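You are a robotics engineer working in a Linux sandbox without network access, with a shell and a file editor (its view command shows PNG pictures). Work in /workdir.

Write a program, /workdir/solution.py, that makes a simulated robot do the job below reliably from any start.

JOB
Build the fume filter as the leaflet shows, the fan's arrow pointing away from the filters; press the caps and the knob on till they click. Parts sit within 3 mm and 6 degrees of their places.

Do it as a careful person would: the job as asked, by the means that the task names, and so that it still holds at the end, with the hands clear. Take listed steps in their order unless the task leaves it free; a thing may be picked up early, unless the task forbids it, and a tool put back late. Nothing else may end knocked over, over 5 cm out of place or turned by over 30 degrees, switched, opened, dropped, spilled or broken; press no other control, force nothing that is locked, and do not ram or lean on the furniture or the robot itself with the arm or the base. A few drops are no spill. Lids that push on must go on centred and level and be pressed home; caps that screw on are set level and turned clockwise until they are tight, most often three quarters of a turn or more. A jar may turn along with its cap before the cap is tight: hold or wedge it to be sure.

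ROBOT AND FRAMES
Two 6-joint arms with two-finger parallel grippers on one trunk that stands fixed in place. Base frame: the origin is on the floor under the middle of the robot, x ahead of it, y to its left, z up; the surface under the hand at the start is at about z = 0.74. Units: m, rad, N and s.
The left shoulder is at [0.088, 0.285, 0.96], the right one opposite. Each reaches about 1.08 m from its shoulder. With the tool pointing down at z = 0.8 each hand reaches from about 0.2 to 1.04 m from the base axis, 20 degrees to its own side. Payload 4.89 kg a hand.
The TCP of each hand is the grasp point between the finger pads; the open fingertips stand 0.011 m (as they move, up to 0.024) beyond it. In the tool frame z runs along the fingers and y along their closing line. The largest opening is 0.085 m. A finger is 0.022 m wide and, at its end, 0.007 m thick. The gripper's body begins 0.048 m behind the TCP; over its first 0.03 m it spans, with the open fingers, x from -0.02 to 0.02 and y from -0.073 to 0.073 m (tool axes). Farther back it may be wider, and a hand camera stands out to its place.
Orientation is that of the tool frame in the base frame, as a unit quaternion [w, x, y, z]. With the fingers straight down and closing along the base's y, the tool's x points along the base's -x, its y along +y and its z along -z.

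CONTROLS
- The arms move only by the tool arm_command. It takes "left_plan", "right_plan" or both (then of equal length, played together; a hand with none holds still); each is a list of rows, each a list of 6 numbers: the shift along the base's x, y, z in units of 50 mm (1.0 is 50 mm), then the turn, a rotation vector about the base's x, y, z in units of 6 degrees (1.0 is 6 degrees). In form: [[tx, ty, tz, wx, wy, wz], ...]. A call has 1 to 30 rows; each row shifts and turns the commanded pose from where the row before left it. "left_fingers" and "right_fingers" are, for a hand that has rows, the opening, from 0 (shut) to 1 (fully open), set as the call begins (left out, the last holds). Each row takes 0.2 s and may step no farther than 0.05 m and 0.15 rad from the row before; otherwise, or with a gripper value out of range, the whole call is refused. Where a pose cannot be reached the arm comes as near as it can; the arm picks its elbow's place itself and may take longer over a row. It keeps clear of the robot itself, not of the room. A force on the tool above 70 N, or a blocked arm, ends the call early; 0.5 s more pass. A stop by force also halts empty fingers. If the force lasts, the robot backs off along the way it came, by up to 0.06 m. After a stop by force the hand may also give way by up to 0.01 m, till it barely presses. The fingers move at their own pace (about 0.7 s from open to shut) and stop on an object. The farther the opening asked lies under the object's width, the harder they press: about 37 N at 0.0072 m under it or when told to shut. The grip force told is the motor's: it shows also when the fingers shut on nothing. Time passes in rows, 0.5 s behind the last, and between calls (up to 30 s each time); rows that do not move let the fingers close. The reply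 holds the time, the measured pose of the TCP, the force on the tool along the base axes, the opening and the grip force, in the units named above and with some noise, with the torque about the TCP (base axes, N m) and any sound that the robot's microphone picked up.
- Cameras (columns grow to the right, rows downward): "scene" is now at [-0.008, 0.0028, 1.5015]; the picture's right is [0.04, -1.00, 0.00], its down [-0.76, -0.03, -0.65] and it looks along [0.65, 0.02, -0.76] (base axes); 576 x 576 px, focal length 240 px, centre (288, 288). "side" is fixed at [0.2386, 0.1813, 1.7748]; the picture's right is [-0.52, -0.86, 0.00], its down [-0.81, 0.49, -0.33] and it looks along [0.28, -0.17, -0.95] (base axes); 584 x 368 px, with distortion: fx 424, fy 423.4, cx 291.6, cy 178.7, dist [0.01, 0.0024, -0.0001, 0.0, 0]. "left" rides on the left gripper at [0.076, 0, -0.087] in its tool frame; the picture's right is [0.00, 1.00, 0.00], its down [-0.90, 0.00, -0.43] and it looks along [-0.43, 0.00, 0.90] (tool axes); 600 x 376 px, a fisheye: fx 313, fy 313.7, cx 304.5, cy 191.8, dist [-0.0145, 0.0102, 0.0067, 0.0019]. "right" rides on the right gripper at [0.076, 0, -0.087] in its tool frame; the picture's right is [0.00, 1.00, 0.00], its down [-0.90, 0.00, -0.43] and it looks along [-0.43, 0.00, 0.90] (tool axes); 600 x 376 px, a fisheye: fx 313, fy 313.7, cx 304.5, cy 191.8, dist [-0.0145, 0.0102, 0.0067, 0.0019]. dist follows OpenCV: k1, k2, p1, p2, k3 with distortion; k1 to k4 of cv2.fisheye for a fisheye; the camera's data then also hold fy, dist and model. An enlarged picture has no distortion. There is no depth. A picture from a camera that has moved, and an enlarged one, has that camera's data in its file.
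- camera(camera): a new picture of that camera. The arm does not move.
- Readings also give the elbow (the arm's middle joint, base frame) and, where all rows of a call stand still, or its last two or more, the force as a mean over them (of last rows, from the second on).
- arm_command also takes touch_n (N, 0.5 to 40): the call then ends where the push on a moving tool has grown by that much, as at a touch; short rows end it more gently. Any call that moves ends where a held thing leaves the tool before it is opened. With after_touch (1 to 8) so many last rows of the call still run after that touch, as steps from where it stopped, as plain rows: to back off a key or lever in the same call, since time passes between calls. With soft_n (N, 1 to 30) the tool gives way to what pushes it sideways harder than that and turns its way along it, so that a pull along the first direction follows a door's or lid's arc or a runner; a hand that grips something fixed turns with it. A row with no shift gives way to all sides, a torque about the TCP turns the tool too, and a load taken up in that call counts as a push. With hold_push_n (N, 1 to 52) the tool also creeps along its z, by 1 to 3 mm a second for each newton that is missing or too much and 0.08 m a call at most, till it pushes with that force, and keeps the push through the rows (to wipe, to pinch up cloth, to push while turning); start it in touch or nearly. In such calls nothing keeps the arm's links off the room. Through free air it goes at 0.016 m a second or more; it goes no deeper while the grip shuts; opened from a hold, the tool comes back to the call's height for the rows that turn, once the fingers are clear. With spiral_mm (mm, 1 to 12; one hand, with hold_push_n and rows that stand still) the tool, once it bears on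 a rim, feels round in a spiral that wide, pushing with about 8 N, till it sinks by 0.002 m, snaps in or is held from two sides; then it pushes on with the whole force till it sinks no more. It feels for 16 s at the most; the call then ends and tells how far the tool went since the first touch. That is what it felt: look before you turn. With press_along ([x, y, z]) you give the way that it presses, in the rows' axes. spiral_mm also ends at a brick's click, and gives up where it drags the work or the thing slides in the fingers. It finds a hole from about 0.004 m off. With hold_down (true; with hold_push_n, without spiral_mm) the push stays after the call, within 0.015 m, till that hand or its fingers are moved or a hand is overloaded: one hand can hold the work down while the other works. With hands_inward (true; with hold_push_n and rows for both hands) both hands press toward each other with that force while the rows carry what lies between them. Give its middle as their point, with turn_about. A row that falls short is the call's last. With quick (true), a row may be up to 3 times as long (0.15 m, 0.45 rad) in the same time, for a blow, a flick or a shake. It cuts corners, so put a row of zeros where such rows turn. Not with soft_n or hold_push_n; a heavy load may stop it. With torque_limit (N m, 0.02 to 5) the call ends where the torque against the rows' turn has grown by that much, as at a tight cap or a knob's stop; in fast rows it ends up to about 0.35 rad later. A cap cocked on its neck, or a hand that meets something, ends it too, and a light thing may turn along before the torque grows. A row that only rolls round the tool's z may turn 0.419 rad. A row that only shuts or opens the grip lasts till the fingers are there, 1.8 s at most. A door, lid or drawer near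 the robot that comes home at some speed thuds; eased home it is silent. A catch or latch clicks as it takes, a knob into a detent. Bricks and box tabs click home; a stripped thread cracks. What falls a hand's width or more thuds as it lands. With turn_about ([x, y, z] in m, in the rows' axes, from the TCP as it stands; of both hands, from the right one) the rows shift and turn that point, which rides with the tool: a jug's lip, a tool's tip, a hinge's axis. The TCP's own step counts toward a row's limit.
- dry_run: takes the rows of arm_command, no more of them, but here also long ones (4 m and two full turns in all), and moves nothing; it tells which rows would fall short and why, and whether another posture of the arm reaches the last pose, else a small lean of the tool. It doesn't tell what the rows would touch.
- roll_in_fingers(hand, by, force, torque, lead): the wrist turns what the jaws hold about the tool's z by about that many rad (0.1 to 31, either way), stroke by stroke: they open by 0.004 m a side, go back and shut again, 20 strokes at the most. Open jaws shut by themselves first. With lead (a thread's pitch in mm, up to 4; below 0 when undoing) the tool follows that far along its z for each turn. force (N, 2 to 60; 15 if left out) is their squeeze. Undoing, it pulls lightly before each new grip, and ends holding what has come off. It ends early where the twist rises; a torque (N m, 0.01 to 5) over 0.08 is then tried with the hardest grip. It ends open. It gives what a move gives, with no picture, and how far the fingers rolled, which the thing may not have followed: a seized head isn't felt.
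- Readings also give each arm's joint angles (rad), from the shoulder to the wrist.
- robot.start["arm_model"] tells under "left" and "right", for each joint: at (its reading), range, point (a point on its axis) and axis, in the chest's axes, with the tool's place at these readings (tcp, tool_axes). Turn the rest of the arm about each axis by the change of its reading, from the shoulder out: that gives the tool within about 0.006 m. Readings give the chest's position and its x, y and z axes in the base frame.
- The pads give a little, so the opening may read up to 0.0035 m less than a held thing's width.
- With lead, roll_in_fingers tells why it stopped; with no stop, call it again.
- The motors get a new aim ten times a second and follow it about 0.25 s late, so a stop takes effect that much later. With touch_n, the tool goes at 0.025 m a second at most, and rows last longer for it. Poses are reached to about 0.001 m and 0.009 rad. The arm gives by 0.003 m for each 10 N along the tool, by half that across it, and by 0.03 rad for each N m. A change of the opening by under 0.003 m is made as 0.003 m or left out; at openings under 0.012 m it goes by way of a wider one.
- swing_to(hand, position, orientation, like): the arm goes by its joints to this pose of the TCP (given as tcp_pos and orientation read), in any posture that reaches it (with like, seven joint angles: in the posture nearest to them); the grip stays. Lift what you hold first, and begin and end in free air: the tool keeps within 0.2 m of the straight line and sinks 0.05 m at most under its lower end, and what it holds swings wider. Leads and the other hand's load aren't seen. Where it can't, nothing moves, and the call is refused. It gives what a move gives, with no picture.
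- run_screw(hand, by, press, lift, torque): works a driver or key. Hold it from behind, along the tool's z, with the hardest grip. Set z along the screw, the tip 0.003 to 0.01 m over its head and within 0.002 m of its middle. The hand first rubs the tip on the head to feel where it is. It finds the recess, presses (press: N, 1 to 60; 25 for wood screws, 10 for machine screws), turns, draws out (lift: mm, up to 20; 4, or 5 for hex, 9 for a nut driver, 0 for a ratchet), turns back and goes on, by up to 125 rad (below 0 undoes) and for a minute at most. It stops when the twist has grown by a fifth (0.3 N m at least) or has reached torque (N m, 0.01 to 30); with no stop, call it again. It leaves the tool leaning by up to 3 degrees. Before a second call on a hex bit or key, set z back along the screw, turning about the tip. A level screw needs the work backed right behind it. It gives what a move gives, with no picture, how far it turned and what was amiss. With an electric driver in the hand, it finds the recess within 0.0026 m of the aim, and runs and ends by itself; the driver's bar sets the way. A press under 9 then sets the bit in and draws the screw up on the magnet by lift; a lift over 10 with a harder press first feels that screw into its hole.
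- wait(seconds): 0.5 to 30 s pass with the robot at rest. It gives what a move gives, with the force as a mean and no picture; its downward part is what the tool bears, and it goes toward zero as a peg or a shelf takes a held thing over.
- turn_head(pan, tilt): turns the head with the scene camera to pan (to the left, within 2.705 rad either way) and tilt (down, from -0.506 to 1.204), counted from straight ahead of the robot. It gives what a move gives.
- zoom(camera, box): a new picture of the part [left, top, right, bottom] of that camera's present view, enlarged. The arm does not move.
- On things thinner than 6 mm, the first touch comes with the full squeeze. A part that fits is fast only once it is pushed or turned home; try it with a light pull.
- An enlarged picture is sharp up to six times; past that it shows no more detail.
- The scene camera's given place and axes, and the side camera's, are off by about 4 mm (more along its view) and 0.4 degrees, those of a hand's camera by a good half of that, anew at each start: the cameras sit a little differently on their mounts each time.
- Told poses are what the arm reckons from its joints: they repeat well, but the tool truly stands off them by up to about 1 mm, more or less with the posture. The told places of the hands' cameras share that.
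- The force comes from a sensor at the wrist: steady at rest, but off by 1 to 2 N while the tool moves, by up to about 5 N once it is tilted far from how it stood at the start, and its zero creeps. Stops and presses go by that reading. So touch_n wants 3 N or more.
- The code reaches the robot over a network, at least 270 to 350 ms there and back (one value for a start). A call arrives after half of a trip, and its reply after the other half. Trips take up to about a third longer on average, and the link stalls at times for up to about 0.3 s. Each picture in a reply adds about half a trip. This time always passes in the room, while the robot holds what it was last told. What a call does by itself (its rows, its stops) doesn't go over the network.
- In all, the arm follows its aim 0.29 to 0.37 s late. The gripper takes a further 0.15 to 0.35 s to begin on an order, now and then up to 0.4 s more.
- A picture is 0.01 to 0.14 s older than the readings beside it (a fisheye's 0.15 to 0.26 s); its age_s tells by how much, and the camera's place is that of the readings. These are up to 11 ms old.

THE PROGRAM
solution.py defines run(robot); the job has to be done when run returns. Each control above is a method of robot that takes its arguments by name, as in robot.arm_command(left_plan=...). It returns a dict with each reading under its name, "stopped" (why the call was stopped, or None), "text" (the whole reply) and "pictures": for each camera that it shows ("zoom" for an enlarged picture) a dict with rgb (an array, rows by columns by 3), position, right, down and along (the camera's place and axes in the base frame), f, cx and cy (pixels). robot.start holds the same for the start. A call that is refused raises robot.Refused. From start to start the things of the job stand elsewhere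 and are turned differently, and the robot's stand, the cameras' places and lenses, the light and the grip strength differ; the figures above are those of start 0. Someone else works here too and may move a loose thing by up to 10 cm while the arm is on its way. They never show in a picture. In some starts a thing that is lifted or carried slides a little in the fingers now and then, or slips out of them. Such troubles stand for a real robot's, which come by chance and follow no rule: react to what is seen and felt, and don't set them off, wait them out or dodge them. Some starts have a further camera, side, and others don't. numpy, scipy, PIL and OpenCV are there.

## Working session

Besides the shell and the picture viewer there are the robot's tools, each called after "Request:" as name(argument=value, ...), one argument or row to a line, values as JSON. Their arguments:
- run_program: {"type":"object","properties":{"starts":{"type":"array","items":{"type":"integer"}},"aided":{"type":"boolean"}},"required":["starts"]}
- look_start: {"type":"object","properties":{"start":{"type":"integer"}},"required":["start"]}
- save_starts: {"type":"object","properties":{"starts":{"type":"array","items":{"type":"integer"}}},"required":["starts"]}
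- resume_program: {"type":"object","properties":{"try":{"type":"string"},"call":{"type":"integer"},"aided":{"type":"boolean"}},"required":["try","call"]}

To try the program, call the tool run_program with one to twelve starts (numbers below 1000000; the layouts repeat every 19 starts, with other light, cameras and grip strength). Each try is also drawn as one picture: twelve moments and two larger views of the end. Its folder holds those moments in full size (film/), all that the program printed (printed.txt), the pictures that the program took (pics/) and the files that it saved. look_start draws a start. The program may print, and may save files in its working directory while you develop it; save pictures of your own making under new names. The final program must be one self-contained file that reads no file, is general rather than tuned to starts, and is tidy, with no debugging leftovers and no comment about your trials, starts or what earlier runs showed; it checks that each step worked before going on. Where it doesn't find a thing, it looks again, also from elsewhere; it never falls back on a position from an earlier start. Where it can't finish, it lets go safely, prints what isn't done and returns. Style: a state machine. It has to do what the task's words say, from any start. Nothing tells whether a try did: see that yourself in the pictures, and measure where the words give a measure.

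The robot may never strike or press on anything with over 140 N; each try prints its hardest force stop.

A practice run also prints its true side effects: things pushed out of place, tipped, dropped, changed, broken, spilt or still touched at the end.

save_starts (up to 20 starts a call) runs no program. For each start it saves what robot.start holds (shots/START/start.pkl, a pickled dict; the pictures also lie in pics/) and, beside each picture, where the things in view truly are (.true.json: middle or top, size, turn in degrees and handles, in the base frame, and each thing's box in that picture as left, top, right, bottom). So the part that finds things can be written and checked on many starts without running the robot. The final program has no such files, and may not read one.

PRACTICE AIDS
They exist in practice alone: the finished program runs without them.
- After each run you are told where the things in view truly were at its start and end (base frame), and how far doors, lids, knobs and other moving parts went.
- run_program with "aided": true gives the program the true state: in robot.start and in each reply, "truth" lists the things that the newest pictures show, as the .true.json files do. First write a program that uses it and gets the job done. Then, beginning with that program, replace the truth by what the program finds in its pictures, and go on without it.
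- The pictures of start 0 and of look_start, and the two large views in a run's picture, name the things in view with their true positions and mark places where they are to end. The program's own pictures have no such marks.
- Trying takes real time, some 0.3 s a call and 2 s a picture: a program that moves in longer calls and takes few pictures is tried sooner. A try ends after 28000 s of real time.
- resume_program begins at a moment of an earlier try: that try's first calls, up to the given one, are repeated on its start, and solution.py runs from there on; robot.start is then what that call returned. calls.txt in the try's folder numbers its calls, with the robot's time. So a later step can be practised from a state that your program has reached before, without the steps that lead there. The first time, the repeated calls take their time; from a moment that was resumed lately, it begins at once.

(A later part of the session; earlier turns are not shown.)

View /workdir/pics/m.png

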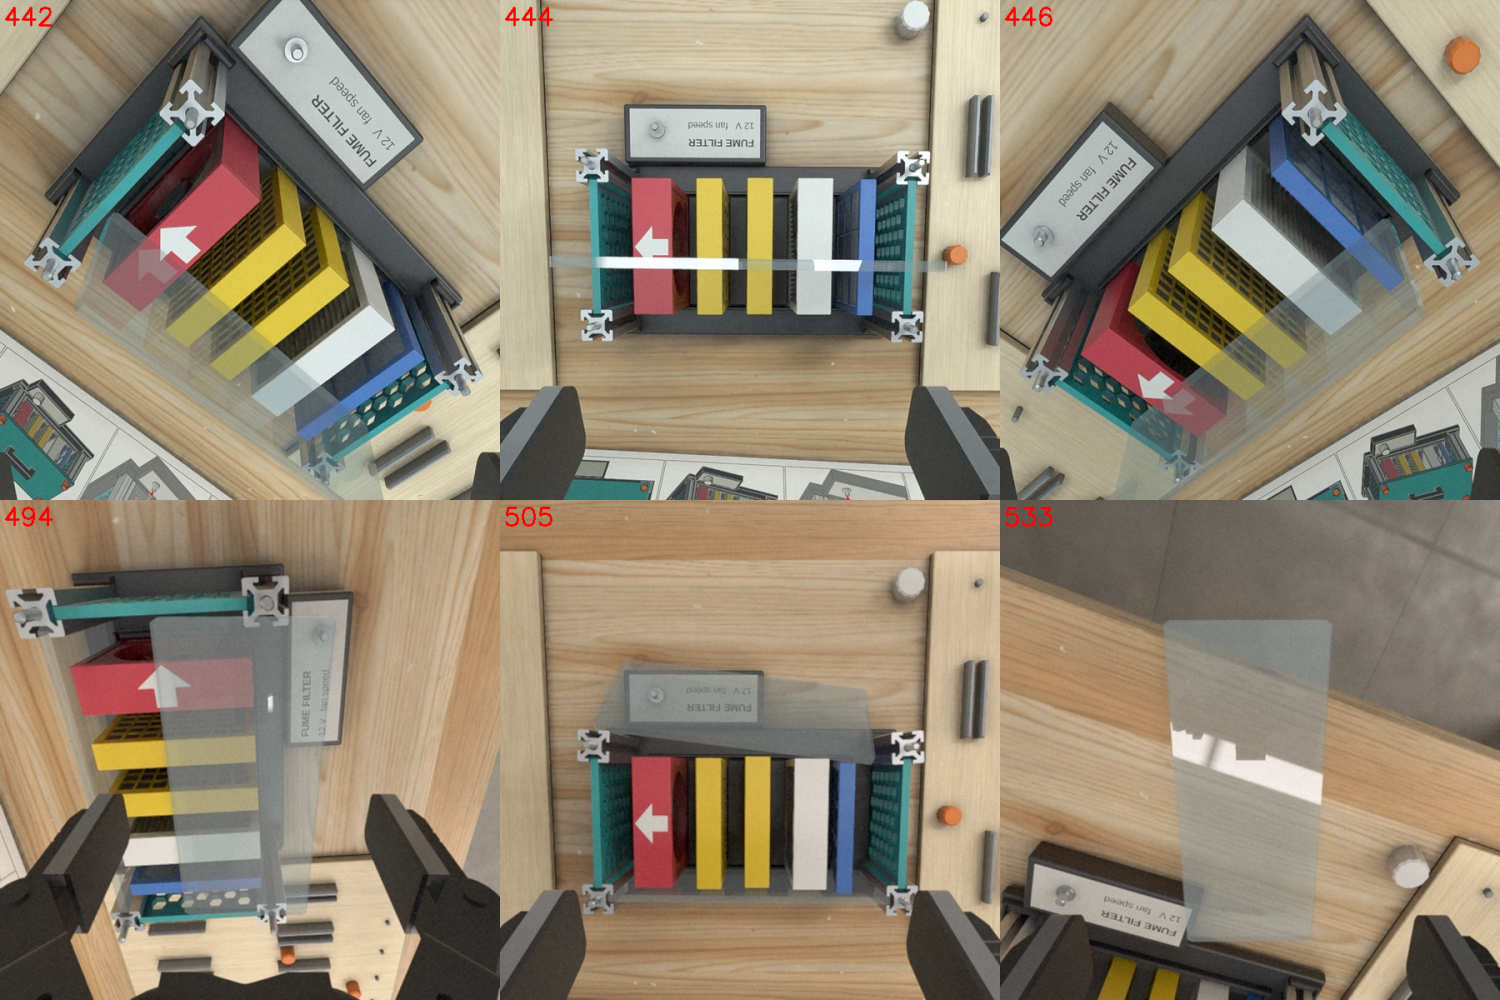

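```bash
cd /workdir; wc -l dev/src/*.py
```

```text
   146 dev/src/00_geometry.py
   191 dev/src/10_models.py
   228 dev/src/20_vision.py
   356 dev/src/25_search.py
   219 dev/src/30_arm.py
   309 dev/src/40_plan.py
   625 dev/src/50_task.py
   139 dev/src/90_debug.py
  2213 total
```

```bash
cd /workdir; cat dev/src/40_plan.py
```

```text
# ---------------------------------------------------------------- choosing hand and grasp

# A window is held by its upper edge and let go this far above its seat: lower down the fingers would meet the filters.
WINDOW_DROP = 20.5 * MM
FARTHEST = 0.92
TILTS = np.radians([0, 10, -10, 20, -20, 28, -28, 36, -36, 45, -45])


@dataclass(eq=False)
class Grasp:
    """The tool's pose in a part's frame, the width between the pads, and how far down its sides they go.

    With no width, the shut fingertips drag the part by its top or, with no depth either, push its side.
    """
    tool: np.ndarray
    width: float
    depth: float
    cost: float

    @property
    def opening(self):
        return min(self.width + 11 * MM, FULL_OPENING) if self.width else 0.0

    @property
    def release(self):
        return max(self.width + 3.5 * MM, 13 * MM)


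@dataclass
class Move:
    """One move of a part: to its place (final), to where it is easier to take, or to the other hand, which takes it (onward)."""
    cost: float
    part: Part
    arm: Arm
    grasp: Grasp
    start: np.ndarray
    goal: np.ndarray
    final: bool = False
    onward: "Move" = None


@functools.cache
def gripper_skin(opening):
    boxes = gripper_boxes(opening)
    return skin(boxes[:4], 3 * MM), skin(boxes[4:], 8 * MM)


def round_grasps(shape):
    """Grasps of a cap or knob: the lower corner of the leaning fingertips goes down beside it almost to its floor.

    Between rails it goes only just past the middle, which holds the part well enough to carry it.
    """
    for (closing, up), tilt in itertools.product([(s * Y, up) for s in (1, -1) for up in AXES[:4]] + [(Z, X), (-Z, X)], TILTS):
        side, width, top, share = np.cross(up, closing), 2 * abs(closing @ shape.half), abs(up @ shape.half), abs(tilt) / TILTS.max()
        R = turn(tilt * closing) @ np.c_[side, closing, -up]
        way = 1 if R[:, 0] @ up <= 0 else -1
        for depth, beyond, cost in [(2 * top - (2.5 - share) * MM, 11 - 7 * share, 0)] + [(top + MM, 1, 1.5)] * int(share == 1):
            corner = (top - depth) * up + way * beyond * MM * side
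            yield Grasp(pose(corner - R @ [way * 11 * MM, 0, fingertip(width)], R), width, depth, cost)


@functools.cache
def grasps(shape):
    """Grasps over each face of a shape, leaning about the line along which the fingers close."""
    if not shape.folds:
        return list(round_grasps(shape))
    middle, half = (3 * MM * Z, np.array([38, 7, 11]) * MM) if shape is LID else (np.zeros(3), shape.half)
    deep = WINDOW_DROP - 0.5 * MM if shape is WINDOW else 22 * MM
    slides = {WINDOW: (14, 34, 60), LID: (0,)}.get(shape, (0, -18, 18, -32, 32))
    found = []
    for closing, up in itertools.product(AXES, [Z] if shape is LID else AXES):
        width, top, side = 2 * abs(closing @ half), abs(up @ half), np.cross(up, closing)
        if closing @ up or width > 0.082 or shape is LID and closing[0]:
            continue
        full = min(deep, 2 * top - min(0.4 * top, 2.5 * MM))
        depths = (full, 0.011) if full > 0.015 and shape is not LID else (full,)
        for depth, tilt, slide in itertools.product(depths, TILTS, slides):
            R, inset = turn(tilt * closing) @ np.c_[side, closing, -up], min(depth / 2, top)
            reach = (depth - inset - 11 * MM * abs(np.sin(tilt))) / np.cos(tilt)
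            tool = pose(middle + (top - inset) * up + slide * MM * side + (reach - fingertip(width)) * R[:, 2], R)
            if (abs(slide) + 8) * MM < abs(side @ half) and distance(apply(tool, gripper_skin(width)[1]), shape.boxes) > 2 * MM:
                awkward = abs(slide - slides[0]) / 32 + (width > 0.05) + 2 * (depth < full) + 2 * abs(tilt) * (full < 0.015)
                found.append(Grasp(tool, width, depth, awkward))
    return found


def alike(shape, T):
    """All poses in which a shape looks as it does at T."""
    folds = shape.folds or 24
    return [T @ pose(R=turn(2 * np.pi * k / folds * Z) @ turn(flip * np.pi * X))
            for k in range(folds) for flip in range(1 + shape.reversible)]


class Relief:
    """How high things stand around a place, on a millimetre grid that is turned like the place."""
    SIZE = 900

    def __init__(self, T, boxes, floor=TABLE_Z):
        self.boxes = boxes
        self.to_grid = inverse(pose(T[:3, 3] * [1, 1, 0], turn(heading(T[:3, 0]) * Z)))
        heights = np.full((self.SIZE, self.SIZE), floor, np.float32)
        for points in sorted((apply(self.to_grid, corners([b])) for b in boxes), key=lambda points: points[:, 2].max()):
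            hull = cv2.convexHull(((points[:, :2] / MM + self.SIZE / 2) * 16).astype(np.int32))
            cv2.fillConvexPoly(heights, hull, max(points[:, 2].max(), floor), shift=4)
        self.heights = {margin: cv2.dilate(heights, np.ones((2 * margin + 1,) * 2)) for margin in (0, 3, 10, 45)}

    def gap(self, points, margin):
        """How far points, given in the grid's frame, stay above everything within margin (mm) of them."""
        cells = (points[:, :2] / MM + (self.SIZE + 1) / 2).astype(int).clip(0, self.SIZE - 1)
        return (points[:, 2] - self.heights[margin][cells[:, 1], cells[:, 0]]).min()

    def blocks(self, tool, opening):
        """Whether the fingers have no room at this opening."""
        return self.gap(apply(self.to_grid @ tool, gripper_skin(opening)[0]), 0) < 0.3 * MM


def shunned(tool, barred):
    """How much a tool pose is like those that have failed."""
    return sum((tool[:3, 1] @ B[:3, 1]) ** 2 * np.exp(-(np.linalg.norm(tool[:2, 3] - B[:2, 3]) / 0.018) ** 2)
               * (2 + 2 * near(tool, B, 1, 0.3)) for B in barred)


def grazing(tool, grasp, clutter):
    """How much the fingers would come down on or close to rails and pins."""
    x, y, z = apply(inverse(tool), clutter).T
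    inside = np.minimum.reduce([11 * MM - np.abs(x), grasp.opening / 2 + 13 * MM - np.abs(y), np.abs(y) - grasp.width / 2, fingertip(grasp.width) - z])
    return min(np.clip(inside / MM + 4, 0, 5).sum() / 15, 15) + 2 * (inside > -0.5 * MM).any()


def hold_costs(shape, poses, options, arms, relief, clutter=np.zeros((0, 3)), barred=(), on_base=False, limit=np.inf):
    """For each arm and grasp (whose own cost is below the limit), how awkward it is to hold a shape in the best of these poses, and which that is."""
    costs = np.full((len(poses), len(arms), len(options)), np.inf)
    screens = [(B, half) for B, half in relief.boxes if distance(poses[0][None, :3, 3] + 0.05 * Z, [(B, half)], 1) < 0.1]
    for (i, T), (k, grasp) in itertools.product(enumerate(poses), enumerate(options)):
        if T[2, :3] @ grasp.tool[:3, 2] > -0.66 or grasp.cost > limit:
            continue
        tool, opening = T @ grasp.tool, grasp.release if on_base else grasp.opening
        tight = relief.blocks(tool, opening)
        if tight and relief.blocks(tool, grasp.width + 2 * MM * (not on_base)):
            continue
        fingers, body = (apply(relief.to_grid @ tool, points) for points in gripper_skin(opening))
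        if relief.gap(body, 3) < 3 * MM:
            continue
        tilt = np.arccos(min(-tool[2, 2], 1))
        cost = (tilt / 0.5) ** 2 + on_base * (tilt / 0.55) ** 4
        cost += 6 * tight + 0.7 * (relief.gap(fingers, 3) < 0) + 0.7 * (relief.gap(body, 10) < 8 * MM)
        cost += grazing(tool, grasp, clutter) + shunned(tool, barred)
        cost += 1.5 * hidden(T[None, :3, 3] + 0.015 * Z, arms[0].eye(shifted(tool, 0.03 * Z))[:3, 3], screens, 0)[0]
        high = shifted(tool, (CARRY_Z + 0.005 - bottom(shape, T)) * Z)
        for j, (arm, other) in enumerate(zip(arms, arms[::-1])):
            _, _, roll, housing = arm.posture(tool)
            apart = np.linalg.norm(np.array([tool[:2, 3], housing[0, :2]]) - other.rest[:2, 3], axis=1).min()
            if (apart > 0.26 and arm.reaches(tool) and relief.gap(apply(relief.to_grid, housing), 45) > 0.06
                    and arm.reaches(high if on_base else shifted(tool, 0.045 * upward(tool)))):
                stretch = min(np.exp(-arm.posture(high)[0] / 0.015), 2)
                costs[i, j, k] = cost + 0.08 * roll ** 2 + stretch + 3 * max(-arm.side * (tool[1, 3] - arm.middle), 0)
    return costs.min(0), costs.argmin(0)


def resting_poses(shape, spot):
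    """The ways in which a shape can be set down safely at a spot on the table."""
    ups = [Z] if shape in (LID, POST) else [up for up in AXES if shape.half[up == 0].min() > 4.5 * MM] if shape.folds else [Z, X]
    return [pose(spot + abs(up @ shape.half) * Z, turn(yaw * Z) @ upended(up)) for up in ups for yaw in np.radians(np.arange(0, 360, 30))]


def let_go(shape, T):
    """How high a shape may be let go that is to rest at T: a round part may drop a little."""
    return shifted(T, 5.5 * MM * (not shape.folds) * Z)


def meeting(shape, first, last, arms, spot):
    """The easiest way to pass a part from hand to hand over the spot: cost, giver, both grasps and the part's pose."""
    tools = np.array([grasp.tool for grasp in grasps(shape)])
    apart = np.linalg.norm(tools[:, None, :3, 3] - tools[:, :3, 3], axis=2) > 0.034
    crossing = np.abs(tools[:, :3, 2] @ tools[:, :3, 2].T - 0.1) < 0.45
    totals = np.where(apart & crossing, first[:, :, None] + last[::-1, None], np.inf)
    pairs = np.argwhere(np.isfinite(totals))
    for j, k, m in pairs[np.argsort(totals[tuple(pairs.T)])[:4000]]:
        give, take = grasps(shape)[k], grasps(shape)[m]
        down, across = unit(give.tool[:3, 2] + take.tool[:3, 2]), unit(give.tool[:3, 2] - take.tool[:3, 2]) * arms[j].side
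        R = np.array([np.cross(across, down), -across, -down])
        T = pose(spot + 0.23 * Z - R @ take.tool[:3, 3], R)
        if (arms[j].reaches(T @ give.tool, 0.02) and arms[1 - j].reaches(T @ take.tool, 0.02)
                and distance(apply(give.tool, np.vstack(gripper_skin(give.opening))),
                             placed(take.tool, gripper_boxes(take.opening + 0.01))) > 6 * MM):
            return totals[j, k, m], j, k, m, T
    return np.inf, 0, 0, 0, None


def poking(point, R):
    """The tool pose, turned by R, in which the shut fingertips just touch a point from above."""
    tips = gripper_skin(0)[0] @ R.T
    return pose(point - tips[tips[:, 2] < tips[:, 2].min() + MM].mean(0), R)


def cheapest(costs):
    index = np.unravel_index(costs.argmin(), costs.shape)
    return costs[index], *index


class Planner:
    """The ways to get a part that lies among other things to its goal or, if it has none yet, out of the way."""

    def __init__(self, part, goal, arms, others, clutter, barred):
        self.part, self.goal, self.arms, self.others, self.barred = part, goal, arms, others, barred
        self.clutter = clutter[np.linalg.norm(clutter - part.pose[:3, 3], axis=1) < 0.12]
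        self.shape = shape = part.shape
        # The pads roll a lying post square as they close.
        self.grasps, self.starts = grasps(shape), alike(shape, unrolled(part.pose) if shape is POST else part.pose)
        self.own = np.array([grasp.cost for grasp in self.grasps])
        self.relief = Relief(part.pose, others, min(bottom(shape, part.pose), TABLE_Z + TRAY))
        first, self.which = hold_costs(shape, self.starts, self.grasps, arms, self.relief, self.clutter, barred)
        self.first, self.last = first + self.own, first + np.inf
        if goal is not None:
            goals = alike(shape, shifted(goal, WINDOW_DROP * (shape is WINDOW) * Z))
            self.last, self.ending = hold_costs(shape, goals, self.grasps, arms, Relief(goal, others), on_base=True, limit=9 * shape.folds)
        self.direct = self.move(*cheapest(self.first + self.finishing(part.pose)))

    def finishing(self, T):
        """A part that has a top goes to the base only after it has been seen standing upright."""
        return self.last if self.shape.reversible or T[2, 2] > 0.9 else self.last + np.inf

    def move(self, cost, j, k, destination=None):
        final = destination is None and np.isfinite(cost)
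        return Move(cost, self.part, self.arms[j], self.grasps[k], self.starts[self.which[j, k]],
                    alike(self.shape, self.goal)[self.ending[j, k]] if final else destination, final)

    def staged(self, spot):
        """The first move of the easiest way, with stops at the spot or a change of hands over it."""
        shape, rests, relief = self.shape, resting_poses(self.shape, spot), Relief(pose(spot), self.others)
        holding = functools.partial(hold_costs, options=self.grasps, arms=self.arms, relief=relief, limit=1.6 + (shape.half.min() < 0.007))
        takes = np.array([holding(shape, [T], barred=self.barred)[0] for T in rests])
        puts = np.array([holding(shape, [let_go(shape, T)])[0] for T in rests]) if self.barred or not shape.folds else takes
        by_rest = puts + (np.inf if self.goal is not None else np.array([2.0 * (T[2, 2] < 0.9) for T in rests])[:, None, None])
        for _ in range(3 * (self.goal is not None)):
            to_go = (takes + self.own + np.minimum([self.finishing(T) for T in rests], by_rest.min(0))).min((1, 2))
            by_rest = puts + 3 + to_go[:, None, None]
        cost, n, j, k = cheapest(self.first + by_rest)
        moves = [self.direct, self.move(cost, j, k, rests[n])]
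        if shape.reversible:
            cost, j, k, m, T = meeting(shape, self.first, self.last + self.own + 5, self.arms, spot)
            if T is not None:
                moves.append(self.move(cost, j, k, T))
                moves[-1].onward = self.move(0, 1 - j, m)
        return min(moves, key=lambda move: move.cost)

    def ways_out(self, spot):
        """Short slides of the part, each with how much harder it makes the easiest way over the table to the spot; the best first."""
        T, step, middle = self.part.pose, 5, Relief.SIZE // 2
        rails = [(pose(point), np.full(3, MM / 2)) for point in self.clutter]
        limits = [(pose([x, spot[1], TABLE_Z]), np.array([0.1, 0.7, 0.1])) for x in (spot[0] - 0.17, FARTHEST + 0.1)]
        heights = Relief(T, self.others + rails + limits).heights[0] - 2 * MM
        foot = Relief(T, self.part.boxes).heights[0][middle - 130:middle + 131, middle - 130:middle + 131] > TABLE_Z + MM
        toil, underside = np.float32(1), T[2, 3] - abs(upper_axis(T) @ self.shape.half)
        for height, weight in ((bottom(self.shape, T), 0.1), (underside, 3)):
            overlap = cv2.filter2D((heights > height).astype(np.float32), -1, foot.astype(np.float32))
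            toil = toil + weight * np.sqrt(overlap[::step, ::step].clip(0))

        def cells(points):
            return tuple(((apply(self.relief.to_grid, points)[..., 1::-1] / MM + middle) / step).round().astype(int).clip(0, len(toil) - 1).T)

        to_go = np.full_like(toil, 1e9)
        to_go[cells(spot)] = 0
        for k in range(2 * len(toil)):
            to_go = np.minimum(to_go, toil + cv2.erode(to_go, cv2.getStructuringElement(k % 2, (3, 3))))
        found = []
        for angle, length in itertools.product(np.radians(np.arange(0, 360, 15)), (0.025, 0.05) if self.shape.folds else (0.025,)):
            way = length * turn(angle * Z) @ X
            spent = toil[cells(T[:3, 3] + np.outer(np.linspace(0.1, 1, 10), way))].mean() * length / MM / step
            gained = to_go[cells(T[:3, 3])] - to_go[cells(T[:3, 3] + way)]
            found.append((6 * (1 - min(gained / spent, 1)) + 0.025 / length, way))
        return sorted(found, key=lambda option: option[0])

    def strokes(self, way):
        """The fingertips' poses for dragging the part this way by its top, and for pushing it from behind."""
        shape, T, ahead = self.shape, self.part.pose, level(way)
        turns = [turn((heading(way) + yaw) * Z) @ turn(tilt * Y) @ DOWN for yaw in np.arange(8) * np.pi / 4 for tilt in TILTS[[0, 3, 4, 7, 8]]]
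        slope, points, drags, pushes = np.arccos(min(np.abs(T[2, :3]).max(), 1)), core(shape, T), [], []
        for axis in [0 * Z] + [axis for axis in AXES if np.linalg.norm(T[:2, :3] @ (axis * shape.half)) > 0.02]:
            point, off = apply(T, 0.55 * axis * shape.half), 0.7 * abs(np.cross(ahead, T[:3, :3] @ axis)[2])
            top = point + (1 - entry(point + Z, -Z[None], self.part.boxes, 0)[0] - 2 * MM) * Z
            drags += [Grasp(inverse(T) @ poking(top, R), 0, 0.03, off + 14 * slope + 3 * (not shape.folds)) for R in turns]
            lane = points[np.abs((points - point) @ np.cross(Z, ahead)) < 9 * MM]
            rear = lane[lane @ ahead < (lane @ ahead).min() + 5 * MM]
            behind = point + ((rear[0] - point) @ ahead - (0.021 if np.ptp(points[:, 2]) < 0.03 else 0.038)) * ahead
            behind[2] -= self.relief.gap(apply(self.relief.to_grid, behind + np.outer(np.linspace(0, 1, 9), way)), 10) - 2 * MM
            if behind[2] < rear[:, 2].max():
                pushes += [Grasp(inverse(T) @ poking(behind, R), 0, 0, 1 + 2 * off) for R in turns]
        return drags, pushes

    def shoved(self, spot, earlier):
        """The best stroke of the shut fingers for sliding the part toward the spot, other than those made from here before."""
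        shape, T, best = self.shape, self.part.pose, self.move(np.inf, 0, 0)
        if self.goal is not None and np.isinf(self.last).all():
            return best
        around, earlier = Relief(T, self.others + self.part.boxes), [move for move in earlier if near(move.start, T, 0.012, np.pi)]
        for detour, way in self.ways_out(spot)[:30]:
            for options, relief in zip(self.strokes(way), (self.relief, around)) if detour < best.cost else ():
                extra = [detour + option.cost + sum(max(level(way) @ level((move.goal - move.start)[:3, 3]), 0) ** 4
                                                    * (6 if move.grasp.depth == option.depth else 1.5) for move in earlier) for option in options]
                if min(extra, default=np.inf) > best.cost:
                    continue
                costs = hold_costs(shape, [T], options, self.arms, relief, self.clutter, self.barred)[0] + extra
                for k in np.flatnonzero(costs.min(0) < best.cost):
                    later = sum(hold_costs(shape, [shifted(T, share * way)], [options[k]], self.arms, self.relief, self.clutter)[0] for share in (0.5, 1))
                    cost, j = cheapest(costs[:, k] + later[:, 0] / 4)
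                    best = Move(cost, self.part, self.arms[j], options[k], T, shifted(T, way)) if cost < best.cost else best
        return best
```

```bash
cd /workdir; sed -n 1,330p dev/src/50_task.py
```

```text
# ---------------------------------------------------------------- the job

# How far (mm) a part sinks from its first contact to its seat.
SLOT = 8
ENTRY = {POST: ROD_TOP - PLATE, SCREEN: SLOT, PLEATED: SLOT, CARBON: SLOT, FAN: SLOT, GRILLE: POST_TOP - PLATE, WINDOW: POST_TOP - PLATE,
         LID: ROD_TOP - POST_TOP, CAP: ROD_TOP - LID_TOP, KNOB: SHAFT_TOP - COLLAR_TOP}
# Where a held part leaves its place in view (mm): away from the camera, to the side, and above its first contact.
VANTAGE = {WINDOW: (0, 40, 20), LID: (0, 110, 25), CAP: (0, 0, 30), KNOB: (0, 0, 30)}
SEARCH_ORDER = (FAN, CARBON, SCREEN, LID, GRILLE, POST, PLEATED, WINDOW, CAP, KNOB)
SEATED, SQUARE = 2.5 * MM, np.radians(4)
MOST_VISITS = 30


class GiveUp(Exception):
    """The job can't be finished."""


class Job:
    """The state machine: each state is a method that does its part of the work and returns the next state."""

    def __init__(self, robot):
        self.robot = robot
        self.head, self.arms = Camera(), [Arm(robot, "left"), Arm(robot, "right")]
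        self.arm, self.base, self.move, self.held, self.last_seen = self.arms[0], None, None, None, None
        self.leaflet, self.trays, self.loose, self.built, self.barred, self.shoves, self.phantoms = [], [], [], [], [], [], []
        self.steps, self.visits, self.clutter = list(STEPS), Counter(), np.zeros((0, 3))
        self.ready, self.doubt, self.sweeps, self.fumbles, self.misses, self.presses = False, 6, 0, 0, 0, 0

    def run(self):
        state = self.find_base
        while state:
            try:
                state = self.enter(state)
            except Slipped:
                state = self.recover
            except (GiveUp, self.robot.Refused) as reason:
                print(f"Stopped: {reason}.")
                state = None if state == self.finish else self.finish
        print("Not done: " + ", ".join(shape.name for shape, _ in self.steps) if self.steps else "The fume filter is built.")

    def enter(self, state):
        self.visits[state] += 1
        if self.visits[state] > MOST_VISITS * (1 + (state == self.choose)):
            raise GiveUp(f"no headway with the {self.shape.name}")
        return state()

    # ---- what is known about the table

    @property
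    def shape(self):
        return self.steps[0][0]

    @property
    def part(self):
        return self.move.part

    @property
    def seat(self):
        return self.base @ self.steps[0][1]

    def boxes(self, but=None):
        """Everything that stands on the table and the trays."""
        built = BASE.boxes + [b for shape, T in self.built for b in placed(T, shape.boxes)]
        return placed(self.base, built) + self.leaflet + [b for part in self.loose if part is not but for b in part.boxes]

    def screens(self, but=None):
        """Everything that can't be seen through."""
        loose = [b for part in self.loose if part is not but and part.shape is not WINDOW for b in part.boxes]
        return placed(self.base, assembly([step for step in self.built if step is not but]).boxes) + self.leaflet + loose

    def on_base(self, shape, T):
        return distance(core(shape, T), placed(self.base, OVER_BASE)) < 0

    def strays(self):
        return [part for part in self.loose if self.on_base(part.shape, part.pose)]

    def at_rest(self, shape, T):
        return rested(shape, T, (PLATE * MM,) if self.on_base(shape, T) else (0, TRAY))

    def plausible(self, shape, T, slack):
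        """Whether a part can be there: not inside something else, not in the air, and not where a closer look has shown none."""
        solids = [(B, half) for B, half in self.boxes() + self.trays if half.min() > 2 * MM and half is not RIBS[1]]
        gap, ground = distance(core(shape, T), solids), RAIL_TOP if shape.folds else TABLE_Z + TRAY
        borne = gap < 12 * MM + slack or bottom(shape, T) < ground + 4 * MM + slack
        denied = [same(shape, T, K, 0.01, 0.14 if shape.folds else 0.2) for other, K in self.phantoms if other is shape and near(T, K, 0.012, np.pi)]
        return gap > -slack and borne and len(denied) < 3 and not any(denied)

    def areas(self):
        return [self.base[:3, 3] + d for d in ([-0.02, 0.31, 0], [-0.02, -0.31, 0], [-0.05, 0, 0])]

    def free_spot(self, part):
        """The roomiest place on the bare table between the base and the robot."""
        spots = [np.r_[self.base[:2, 3] + [x, y], TABLE_Z] for x in (-0.19, -0.18, -0.17) for y in (0, -0.025, 0.025, -0.05, 0.05, -0.08, 0.08)]
        return max(spots, key=lambda spot: distance(spot[None] + 0.01 * Z, self.boxes(part) + self.trays, 0.07))

    def planner(self, part):
        wanted = part.shape is self.shape and all(stray is part for stray in self.strays())
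        return Planner(part, self.seat if wanted else None, self.arms, self.boxes(part) + self.trays, self.clutter, self.barred)

    def easiest(self, parts):
        """The easiest move for one of these parts. They are shoved if they can't be taken or the fingers keep missing them."""
        planners = sorted(map(self.planner, parts), key=lambda planner: planner.direct.cost + 3 * (planner.part.merit < SURE))
        may_topple = any(part.pose[2, 3] - bottom(part.shape, part.pose) > 0.035 for part in parts)
        ways = (self.taking, self.shoving) if self.fumbles < 2 + 2 * may_topple else (self.shoving, self.taking)
        return next((move for way in ways for move in way(planners) if np.isfinite(move.cost)), planners[0].direct)

    def taking(self, planners):
        for planner in planners:
            yield planner.direct if planner.direct.cost < 4.5 else planner.staged(self.free_spot(planner.part))

    def shoving(self, planners):
        yield min((planner.shoved(self.free_spot(planner.part), self.shoves) for planner in planners), key=lambda move: move.cost)

    def bar(self, tool):
        self.barred.append(tool)
        self.fumbles += 1

    def target(self):
        """Where the held part belongs, turned as planned. A panel belongs between its two posts, wherever they stand."""
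        at = self.steps[0][1]
        if self.shape in (GRILLE, WINDOW):
            posts = sorted((T for shape, T in self.built if shape is POST), key=lambda T: abs((T[:3, 3] - at[:3, 3]) @ at[:3, 0]))
            a, b = (mouth(T, at[:3, 3]) for T in posts[:2])
            line = level(a - b) * np.sign((a - b) @ at[:3, 1])
            at = pose(np.r_[(a + b)[:2] / 2, at[2, 3]], turn(swing(at[:3, 1], line)) @ at[:3, :3])
        return closest(self.shape, self.base @ at, self.move.goal)

    def height(self):
        """How far the held part is above its seat."""
        return (self.arm.pose @ self.held)[2, 3] - self.seat[2, 3]

    # ---- looking

    def use(self, arm):
        for other in self.arms:
            if other is not arm:
                other.park()
        self.arm = arm

    def views(self, centre, reach, variant=0):
        """Pictures of an area from three sides."""
        self.use(self.arms[int(centre[1] < self.base[1, 3])])
        target, pictures = np.r_[centre[:2], TABLE_Z + 0.04], []
        for d in ([-0.16, -0.17 * self.arm.side, 0.4], [0, 0, 0.42], [-0.16, 0.17 * self.arm.side, 0.4]):
            d = turn(0.7 * variant * Z) @ d * (0.55 + 1.8 * reach)
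            self.arm.travel(self.arm.facing(target, target + d), FULL_OPENING)
            pictures.append(self.arm.look(target + reach * np.array([X, -X, Y, -Y])))
        return pictures

    def recheck(self, shape, T, pictures, others):
        """Where a part is now that was at T; None if the pictures give a good view of that place and don't show it."""
        if views_of(shape, T, pictures, others) < 1.5:
            return T
        now, merit = sight(shape, T, pictures, (2, 2, 1, 3, 3, 3), others)
        return now if merit > SURE else T if merit > 0.7 * SEEN else None

    def take_stock(self, pictures, centre, reach):
        """Follows the parts that were pushed, forgets those that are gone, and looks around a point for the missing ones."""
        for part in list(self.loose):
            T = self.recheck(part.shape, part.pose, pictures, self.screens(part))
            if T is None:
                self.loose.remove(part)
            elif not near(T, part.pose, 2 * MM, 0.03):
                part.pose = self.at_rest(part.shape, T)
        low, high = centre[:2] - reach, np.minimum(centre[:2] + reach, self.base[:2, 3] + [0.28, 1])
        floors = [(TABLE_Z + height, low, high) for height in (TRAY, 0)]
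        low, high = np.maximum(low, self.base[:2, 3] - 0.14), np.minimum(high, self.base[:2, 3] + 0.14)
        if self.ready and (low < high).all():
            tops = {20} | {LID_TOP if self.shape in (CAP, KNOB) else POST_TOP - 1 for shape, _ in self.built if shape is not POST}
            floors += [(TABLE_Z + top * MM, low, high) for top in tops]
        self.find_missing(Survey(pictures, floors, self.plausible))

    def find_missing(self, survey):
        for shape in SEARCH_ORDER:
            known = sum(part.shape is shape for part in self.loose)
            missing = sum(step[0] is shape for step in self.steps) - known
            if missing > 0:
                found = survey.find(shape, missing, self.screens(), self.ready, self.ready and shape is self.shape and not known)
                self.loose += [Part(shape, self.at_rest(shape, T), merit) for T, merit in found]

    def undo_knocked(self, pictures):
        """Takes the steps up again whose filters or fan no longer stand in their slots."""
        for step in [step for step in reversed(self.built) if ENTRY[step[0]] == SLOT]:
            shape, seat = step[0], self.base @ step[1]
            T = self.recheck(shape, seat, pictures, self.screens(step))
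            if T is None or not near(T, seat, SEATED + MM, SQUARE * 1.25):
                self.built = [other for other in self.built if other is not step]
                self.steps.insert(0, min(STEPS, key=lambda nominal: np.linalg.norm(nominal[1][:3, 3] - step[1][:3, 3])))

    def measure_base(self, pictures, spread, others=()):
        """Tells whether the base is about where it was. A fainter match will do once the head has seen it there twice."""
        T, support = fit(assembly(self.built), self.base, pictures, (spread, spread, 0.7, 0.05, 0.05, spread / 2.5), others)
        found = support > (0.45 if self.visits[self.find_base] < 2 else 0.36)
        if found:
            self.base = pose(T[:3, 3], turn(heading(T[:3, 0]) * Z))
        return found

    def side_view(self):
        """A picture of the window's place from the other hand, whose camera is put right by the base in it."""
        other, middle = self.arms[self.arm is self.arms[0]], self.seat[:3, 3] + 0.05 * Z
        ways = [np.array([-np.cos(a), other.side * np.sin(a), 0]) for a in np.radians([50, 35, 65, 90])]
        way = max(ways, key=lambda way: min(abs(way @ self.seat[:3, 0]), 0.6))
        view = other.facing(middle, middle + 0.33 * way + 0.21 * Z)
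        if not near(other.pose, view, 0.02, 0.1):
            other.travel(view, FULL_OPENING)
        picture = other.look(corners(placed(self.base, [box(-115, 115, -65, 65, 0, 200)])))
        picture.blockers += placed(self.arm.pose, gripper_boxes(self.arm.opening))
        T, support = fit(assembly(self.built), self.base, [picture], (2, 2, 2, 0.05, 0.05, 0.2))
        if support > 0.45:
            picture.told = self.base @ inverse(T) @ picture.told
        return picture

    def look_at_load(self):
        return self.arm.look(apply(self.arm.pose, corners(self.arm.load)), 0.012)

    def measure_held(self, pictures, may_have_slid=True):
        """Corrects the held part's pose in the hand, by much only where the pictures or a miss show that it slid."""
        shape, start, axes, others = self.part.shape, self.arm.pose @ self.held, self.arm.pose[:3, :3], self.screens()
        T, support = fit(shape, start, pictures, (0.6, 0.35, 0.5, 0.35, 0.4, 0.2), others, axes)
        for drop in (0, 7 * MM, 14 * MM) if may_have_slid else ():
            slid, better = fit(shape, shifted(start, -drop * Z), pictures, (4, 0.35, 4, 0.35, 4, 0.3), others, axes)
            if better > max(support + (0.01 if self.misses % 2 else 0.06), 0.45):
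                T, support = slid, better
        self.held = inverse(self.arm.pose) @ T
        self.arm.load = placed(self.held, shape.boxes)

    def look_past(self, spread, close):
        """Measures the held part and the base in the same view. A window, seen edge on, needs the other hand's view too."""
        arm, shape = self.arm, self.shape
        opening = corners([(shifted(self.seat, (ENTRY[shape] * MM - shape.half[2]) * Z), shape.half * [1, 1, 0])])
        pictures = [self.look_at_load(), arm.look(opening, 0.06)]
        found = self.measure_base(pictures, spread, placed(arm.pose, arm.load))
        if shape is not WINDOW:
            self.measure_held(pictures[:1])
        elif close and found:
            self.measure_held([pictures[0], self.side_view()])
        return found

    def vantage(self, height):
        """The tool's pose for looking past the held part at its place."""
        back, aside, _ = VANTAGE.get(self.shape, (20, 0, 0))
        tool = self.target() @ inverse(self.held)
        across = tool[:3, 1] * np.sign(tool[:3, 1] @ (self.arm.shoulder - tool[:3, 3]))
        return shifted(tool, height * Z + (aside * level(across) - back * level(tool[:3, 0])) * MM)

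    # ---- states

    def find_base(self):
        """Looks from the head for the base, with whatever stands on it, and for the leaflet behind it."""
        for arm in self.arms:
            if arm.load:
                arm.travel(arm.aloft(pose(self.areas()[arm.side < 0], arm.pose[:3, :3])))
            else:
                arm.park()
        found = False
        for pan, tilt in ((0, 0.8), (0.25, 0.8), (-0.25, 0.8), (0, 1.0)):
            self.robot.turn_head(pan=pan, tilt=tilt)
            data = self.robot.zoom(camera="scene", box=[168, 158, 408, 398])["pictures"]["zoom"]
            pictures = [Picture(data, self.head, [])]
            starts = [K @ inverse(at) for shape, at in [(BASE, np.eye(4))] + self.built if shape in (BASE, LID)
                      for _, T in likely_places(shape, np.eye(3), TABLE_Z + bottom(shape, at), pictures, (0.4, -0.4), (1.1, 0.4), count=4)
                      for K in alike(shape, T)]
            fits = [fit(assembly(self.built), T, pictures, (5, 5, 0.1, 0.1, 0.1, 3)) for T in starts]
            T, support = max(fits, key=lambda fitted: fitted[1], default=(None, 0))
            if support > 0.5:
                self.base = self.base if self.ready and near(T, self.base, 0.012, 0.04) else T
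                self.doubt, found = 12, True
                if not self.ready:
                    balance(self.head, pictures, T)
                    self.leaflet = find_leaflet(Picture(data, self.head, []), T[:2, 3])
                if self.ready or self.leaflet:
                    break
        if not found:
            raise GiveUp("the base can't be seen")
        return self.carry if self.arm.load else self.choose if self.ready else self.get_ready

    def get_ready(self):
        """Calibrates each hand's camera on the base and surveys the table."""
        survey = []
        for arm in self.arms:
            arm.middle, arm.keep_out = self.base[1, 3], self.leaflet
        for arm, area in zip(self.arms, self.areas()):
            self.use(arm)
            over, pictures = np.r_[self.base[:2, 3], TABLE_Z + 0.24], []
            back = level(arm.shoulder - over)
            while arm.posture(pose(over, DOWN))[0] < 0.03:
                over = over + 0.01 * back
            aside = 0.1 * np.cross(Z, back)
            for yaw, d in ((-1.7, 0), (0, aside + 0.04 * back), (0, -aside + 0.04 * back), (0, 0), (1.7, 0)):
                arm.travel(pose(over + d, turn((heading(-back) + yaw) * Z) @ DOWN), FULL_OPENING)
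                pictures.append(arm.look(apply(self.base, corners([box(-120, 120, -114, 70, 0, 30)]))))
            self.base, good = calibrate(arm, pictures, self.base, (20, 20, 0.01, 0.01, 0.01, 5))
            if good < 4:
                return self.find_base
            balance(arm, pictures, self.base)
            survey += self.views(area, 0.25)
        survey += self.views(self.free_spot(None), 0.16)
        self.trays = [b for area in self.areas()[:2] for b in find_tray(survey, area, self.screens())]
        self.take_stock(survey, self.base[:3, 3], np.array([0.3, 0.62]))
        order = [shape for shape, _ in STEPS]
        self.steps.sort(key=lambda step: (order.index(step[0]), -(self.base @ step[1])[0, 3] * (step[0] is not CARBON)))
        self.ready, self.doubt = True, 6
        return self.choose

    def choose(self):
        """Picks the part, the hand and the grasp for the next step."""
        if not self.steps:
            return self.finish
        parts = [part for part in self.loose if part.shape is self.shape]
        for part in parts:
            if self.shape.folds and same(self.shape, part.pose, self.seat, SEATED, SQUARE):
                self.loose.remove(part)
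                return self.tick_off(part.pose)
        parts = self.strays() or parts
        if not parts:
            return self.search
        self.move = self.easiest(parts)
        if np.isinf(self.move.cost):
            return self.doubt_part()
        self.use(self.move.arm)
        return self.inspect

    def tick_off(self, T):
        """Notes the step as done. A post's rod places it better than a picture does, so only its turn is taken as seen."""
        at = inverse(self.base) @ T
        if self.shape is POST:
            at = self.steps[0][1] @ pose(R=turn(heading(at[:3, 0]) * Z))
        self.built.append((self.shape, at))
        self.steps.pop(0)
        self.visits, self.sweeps, self.fumbles, self.last_seen = Counter(), 0, 0, None
```

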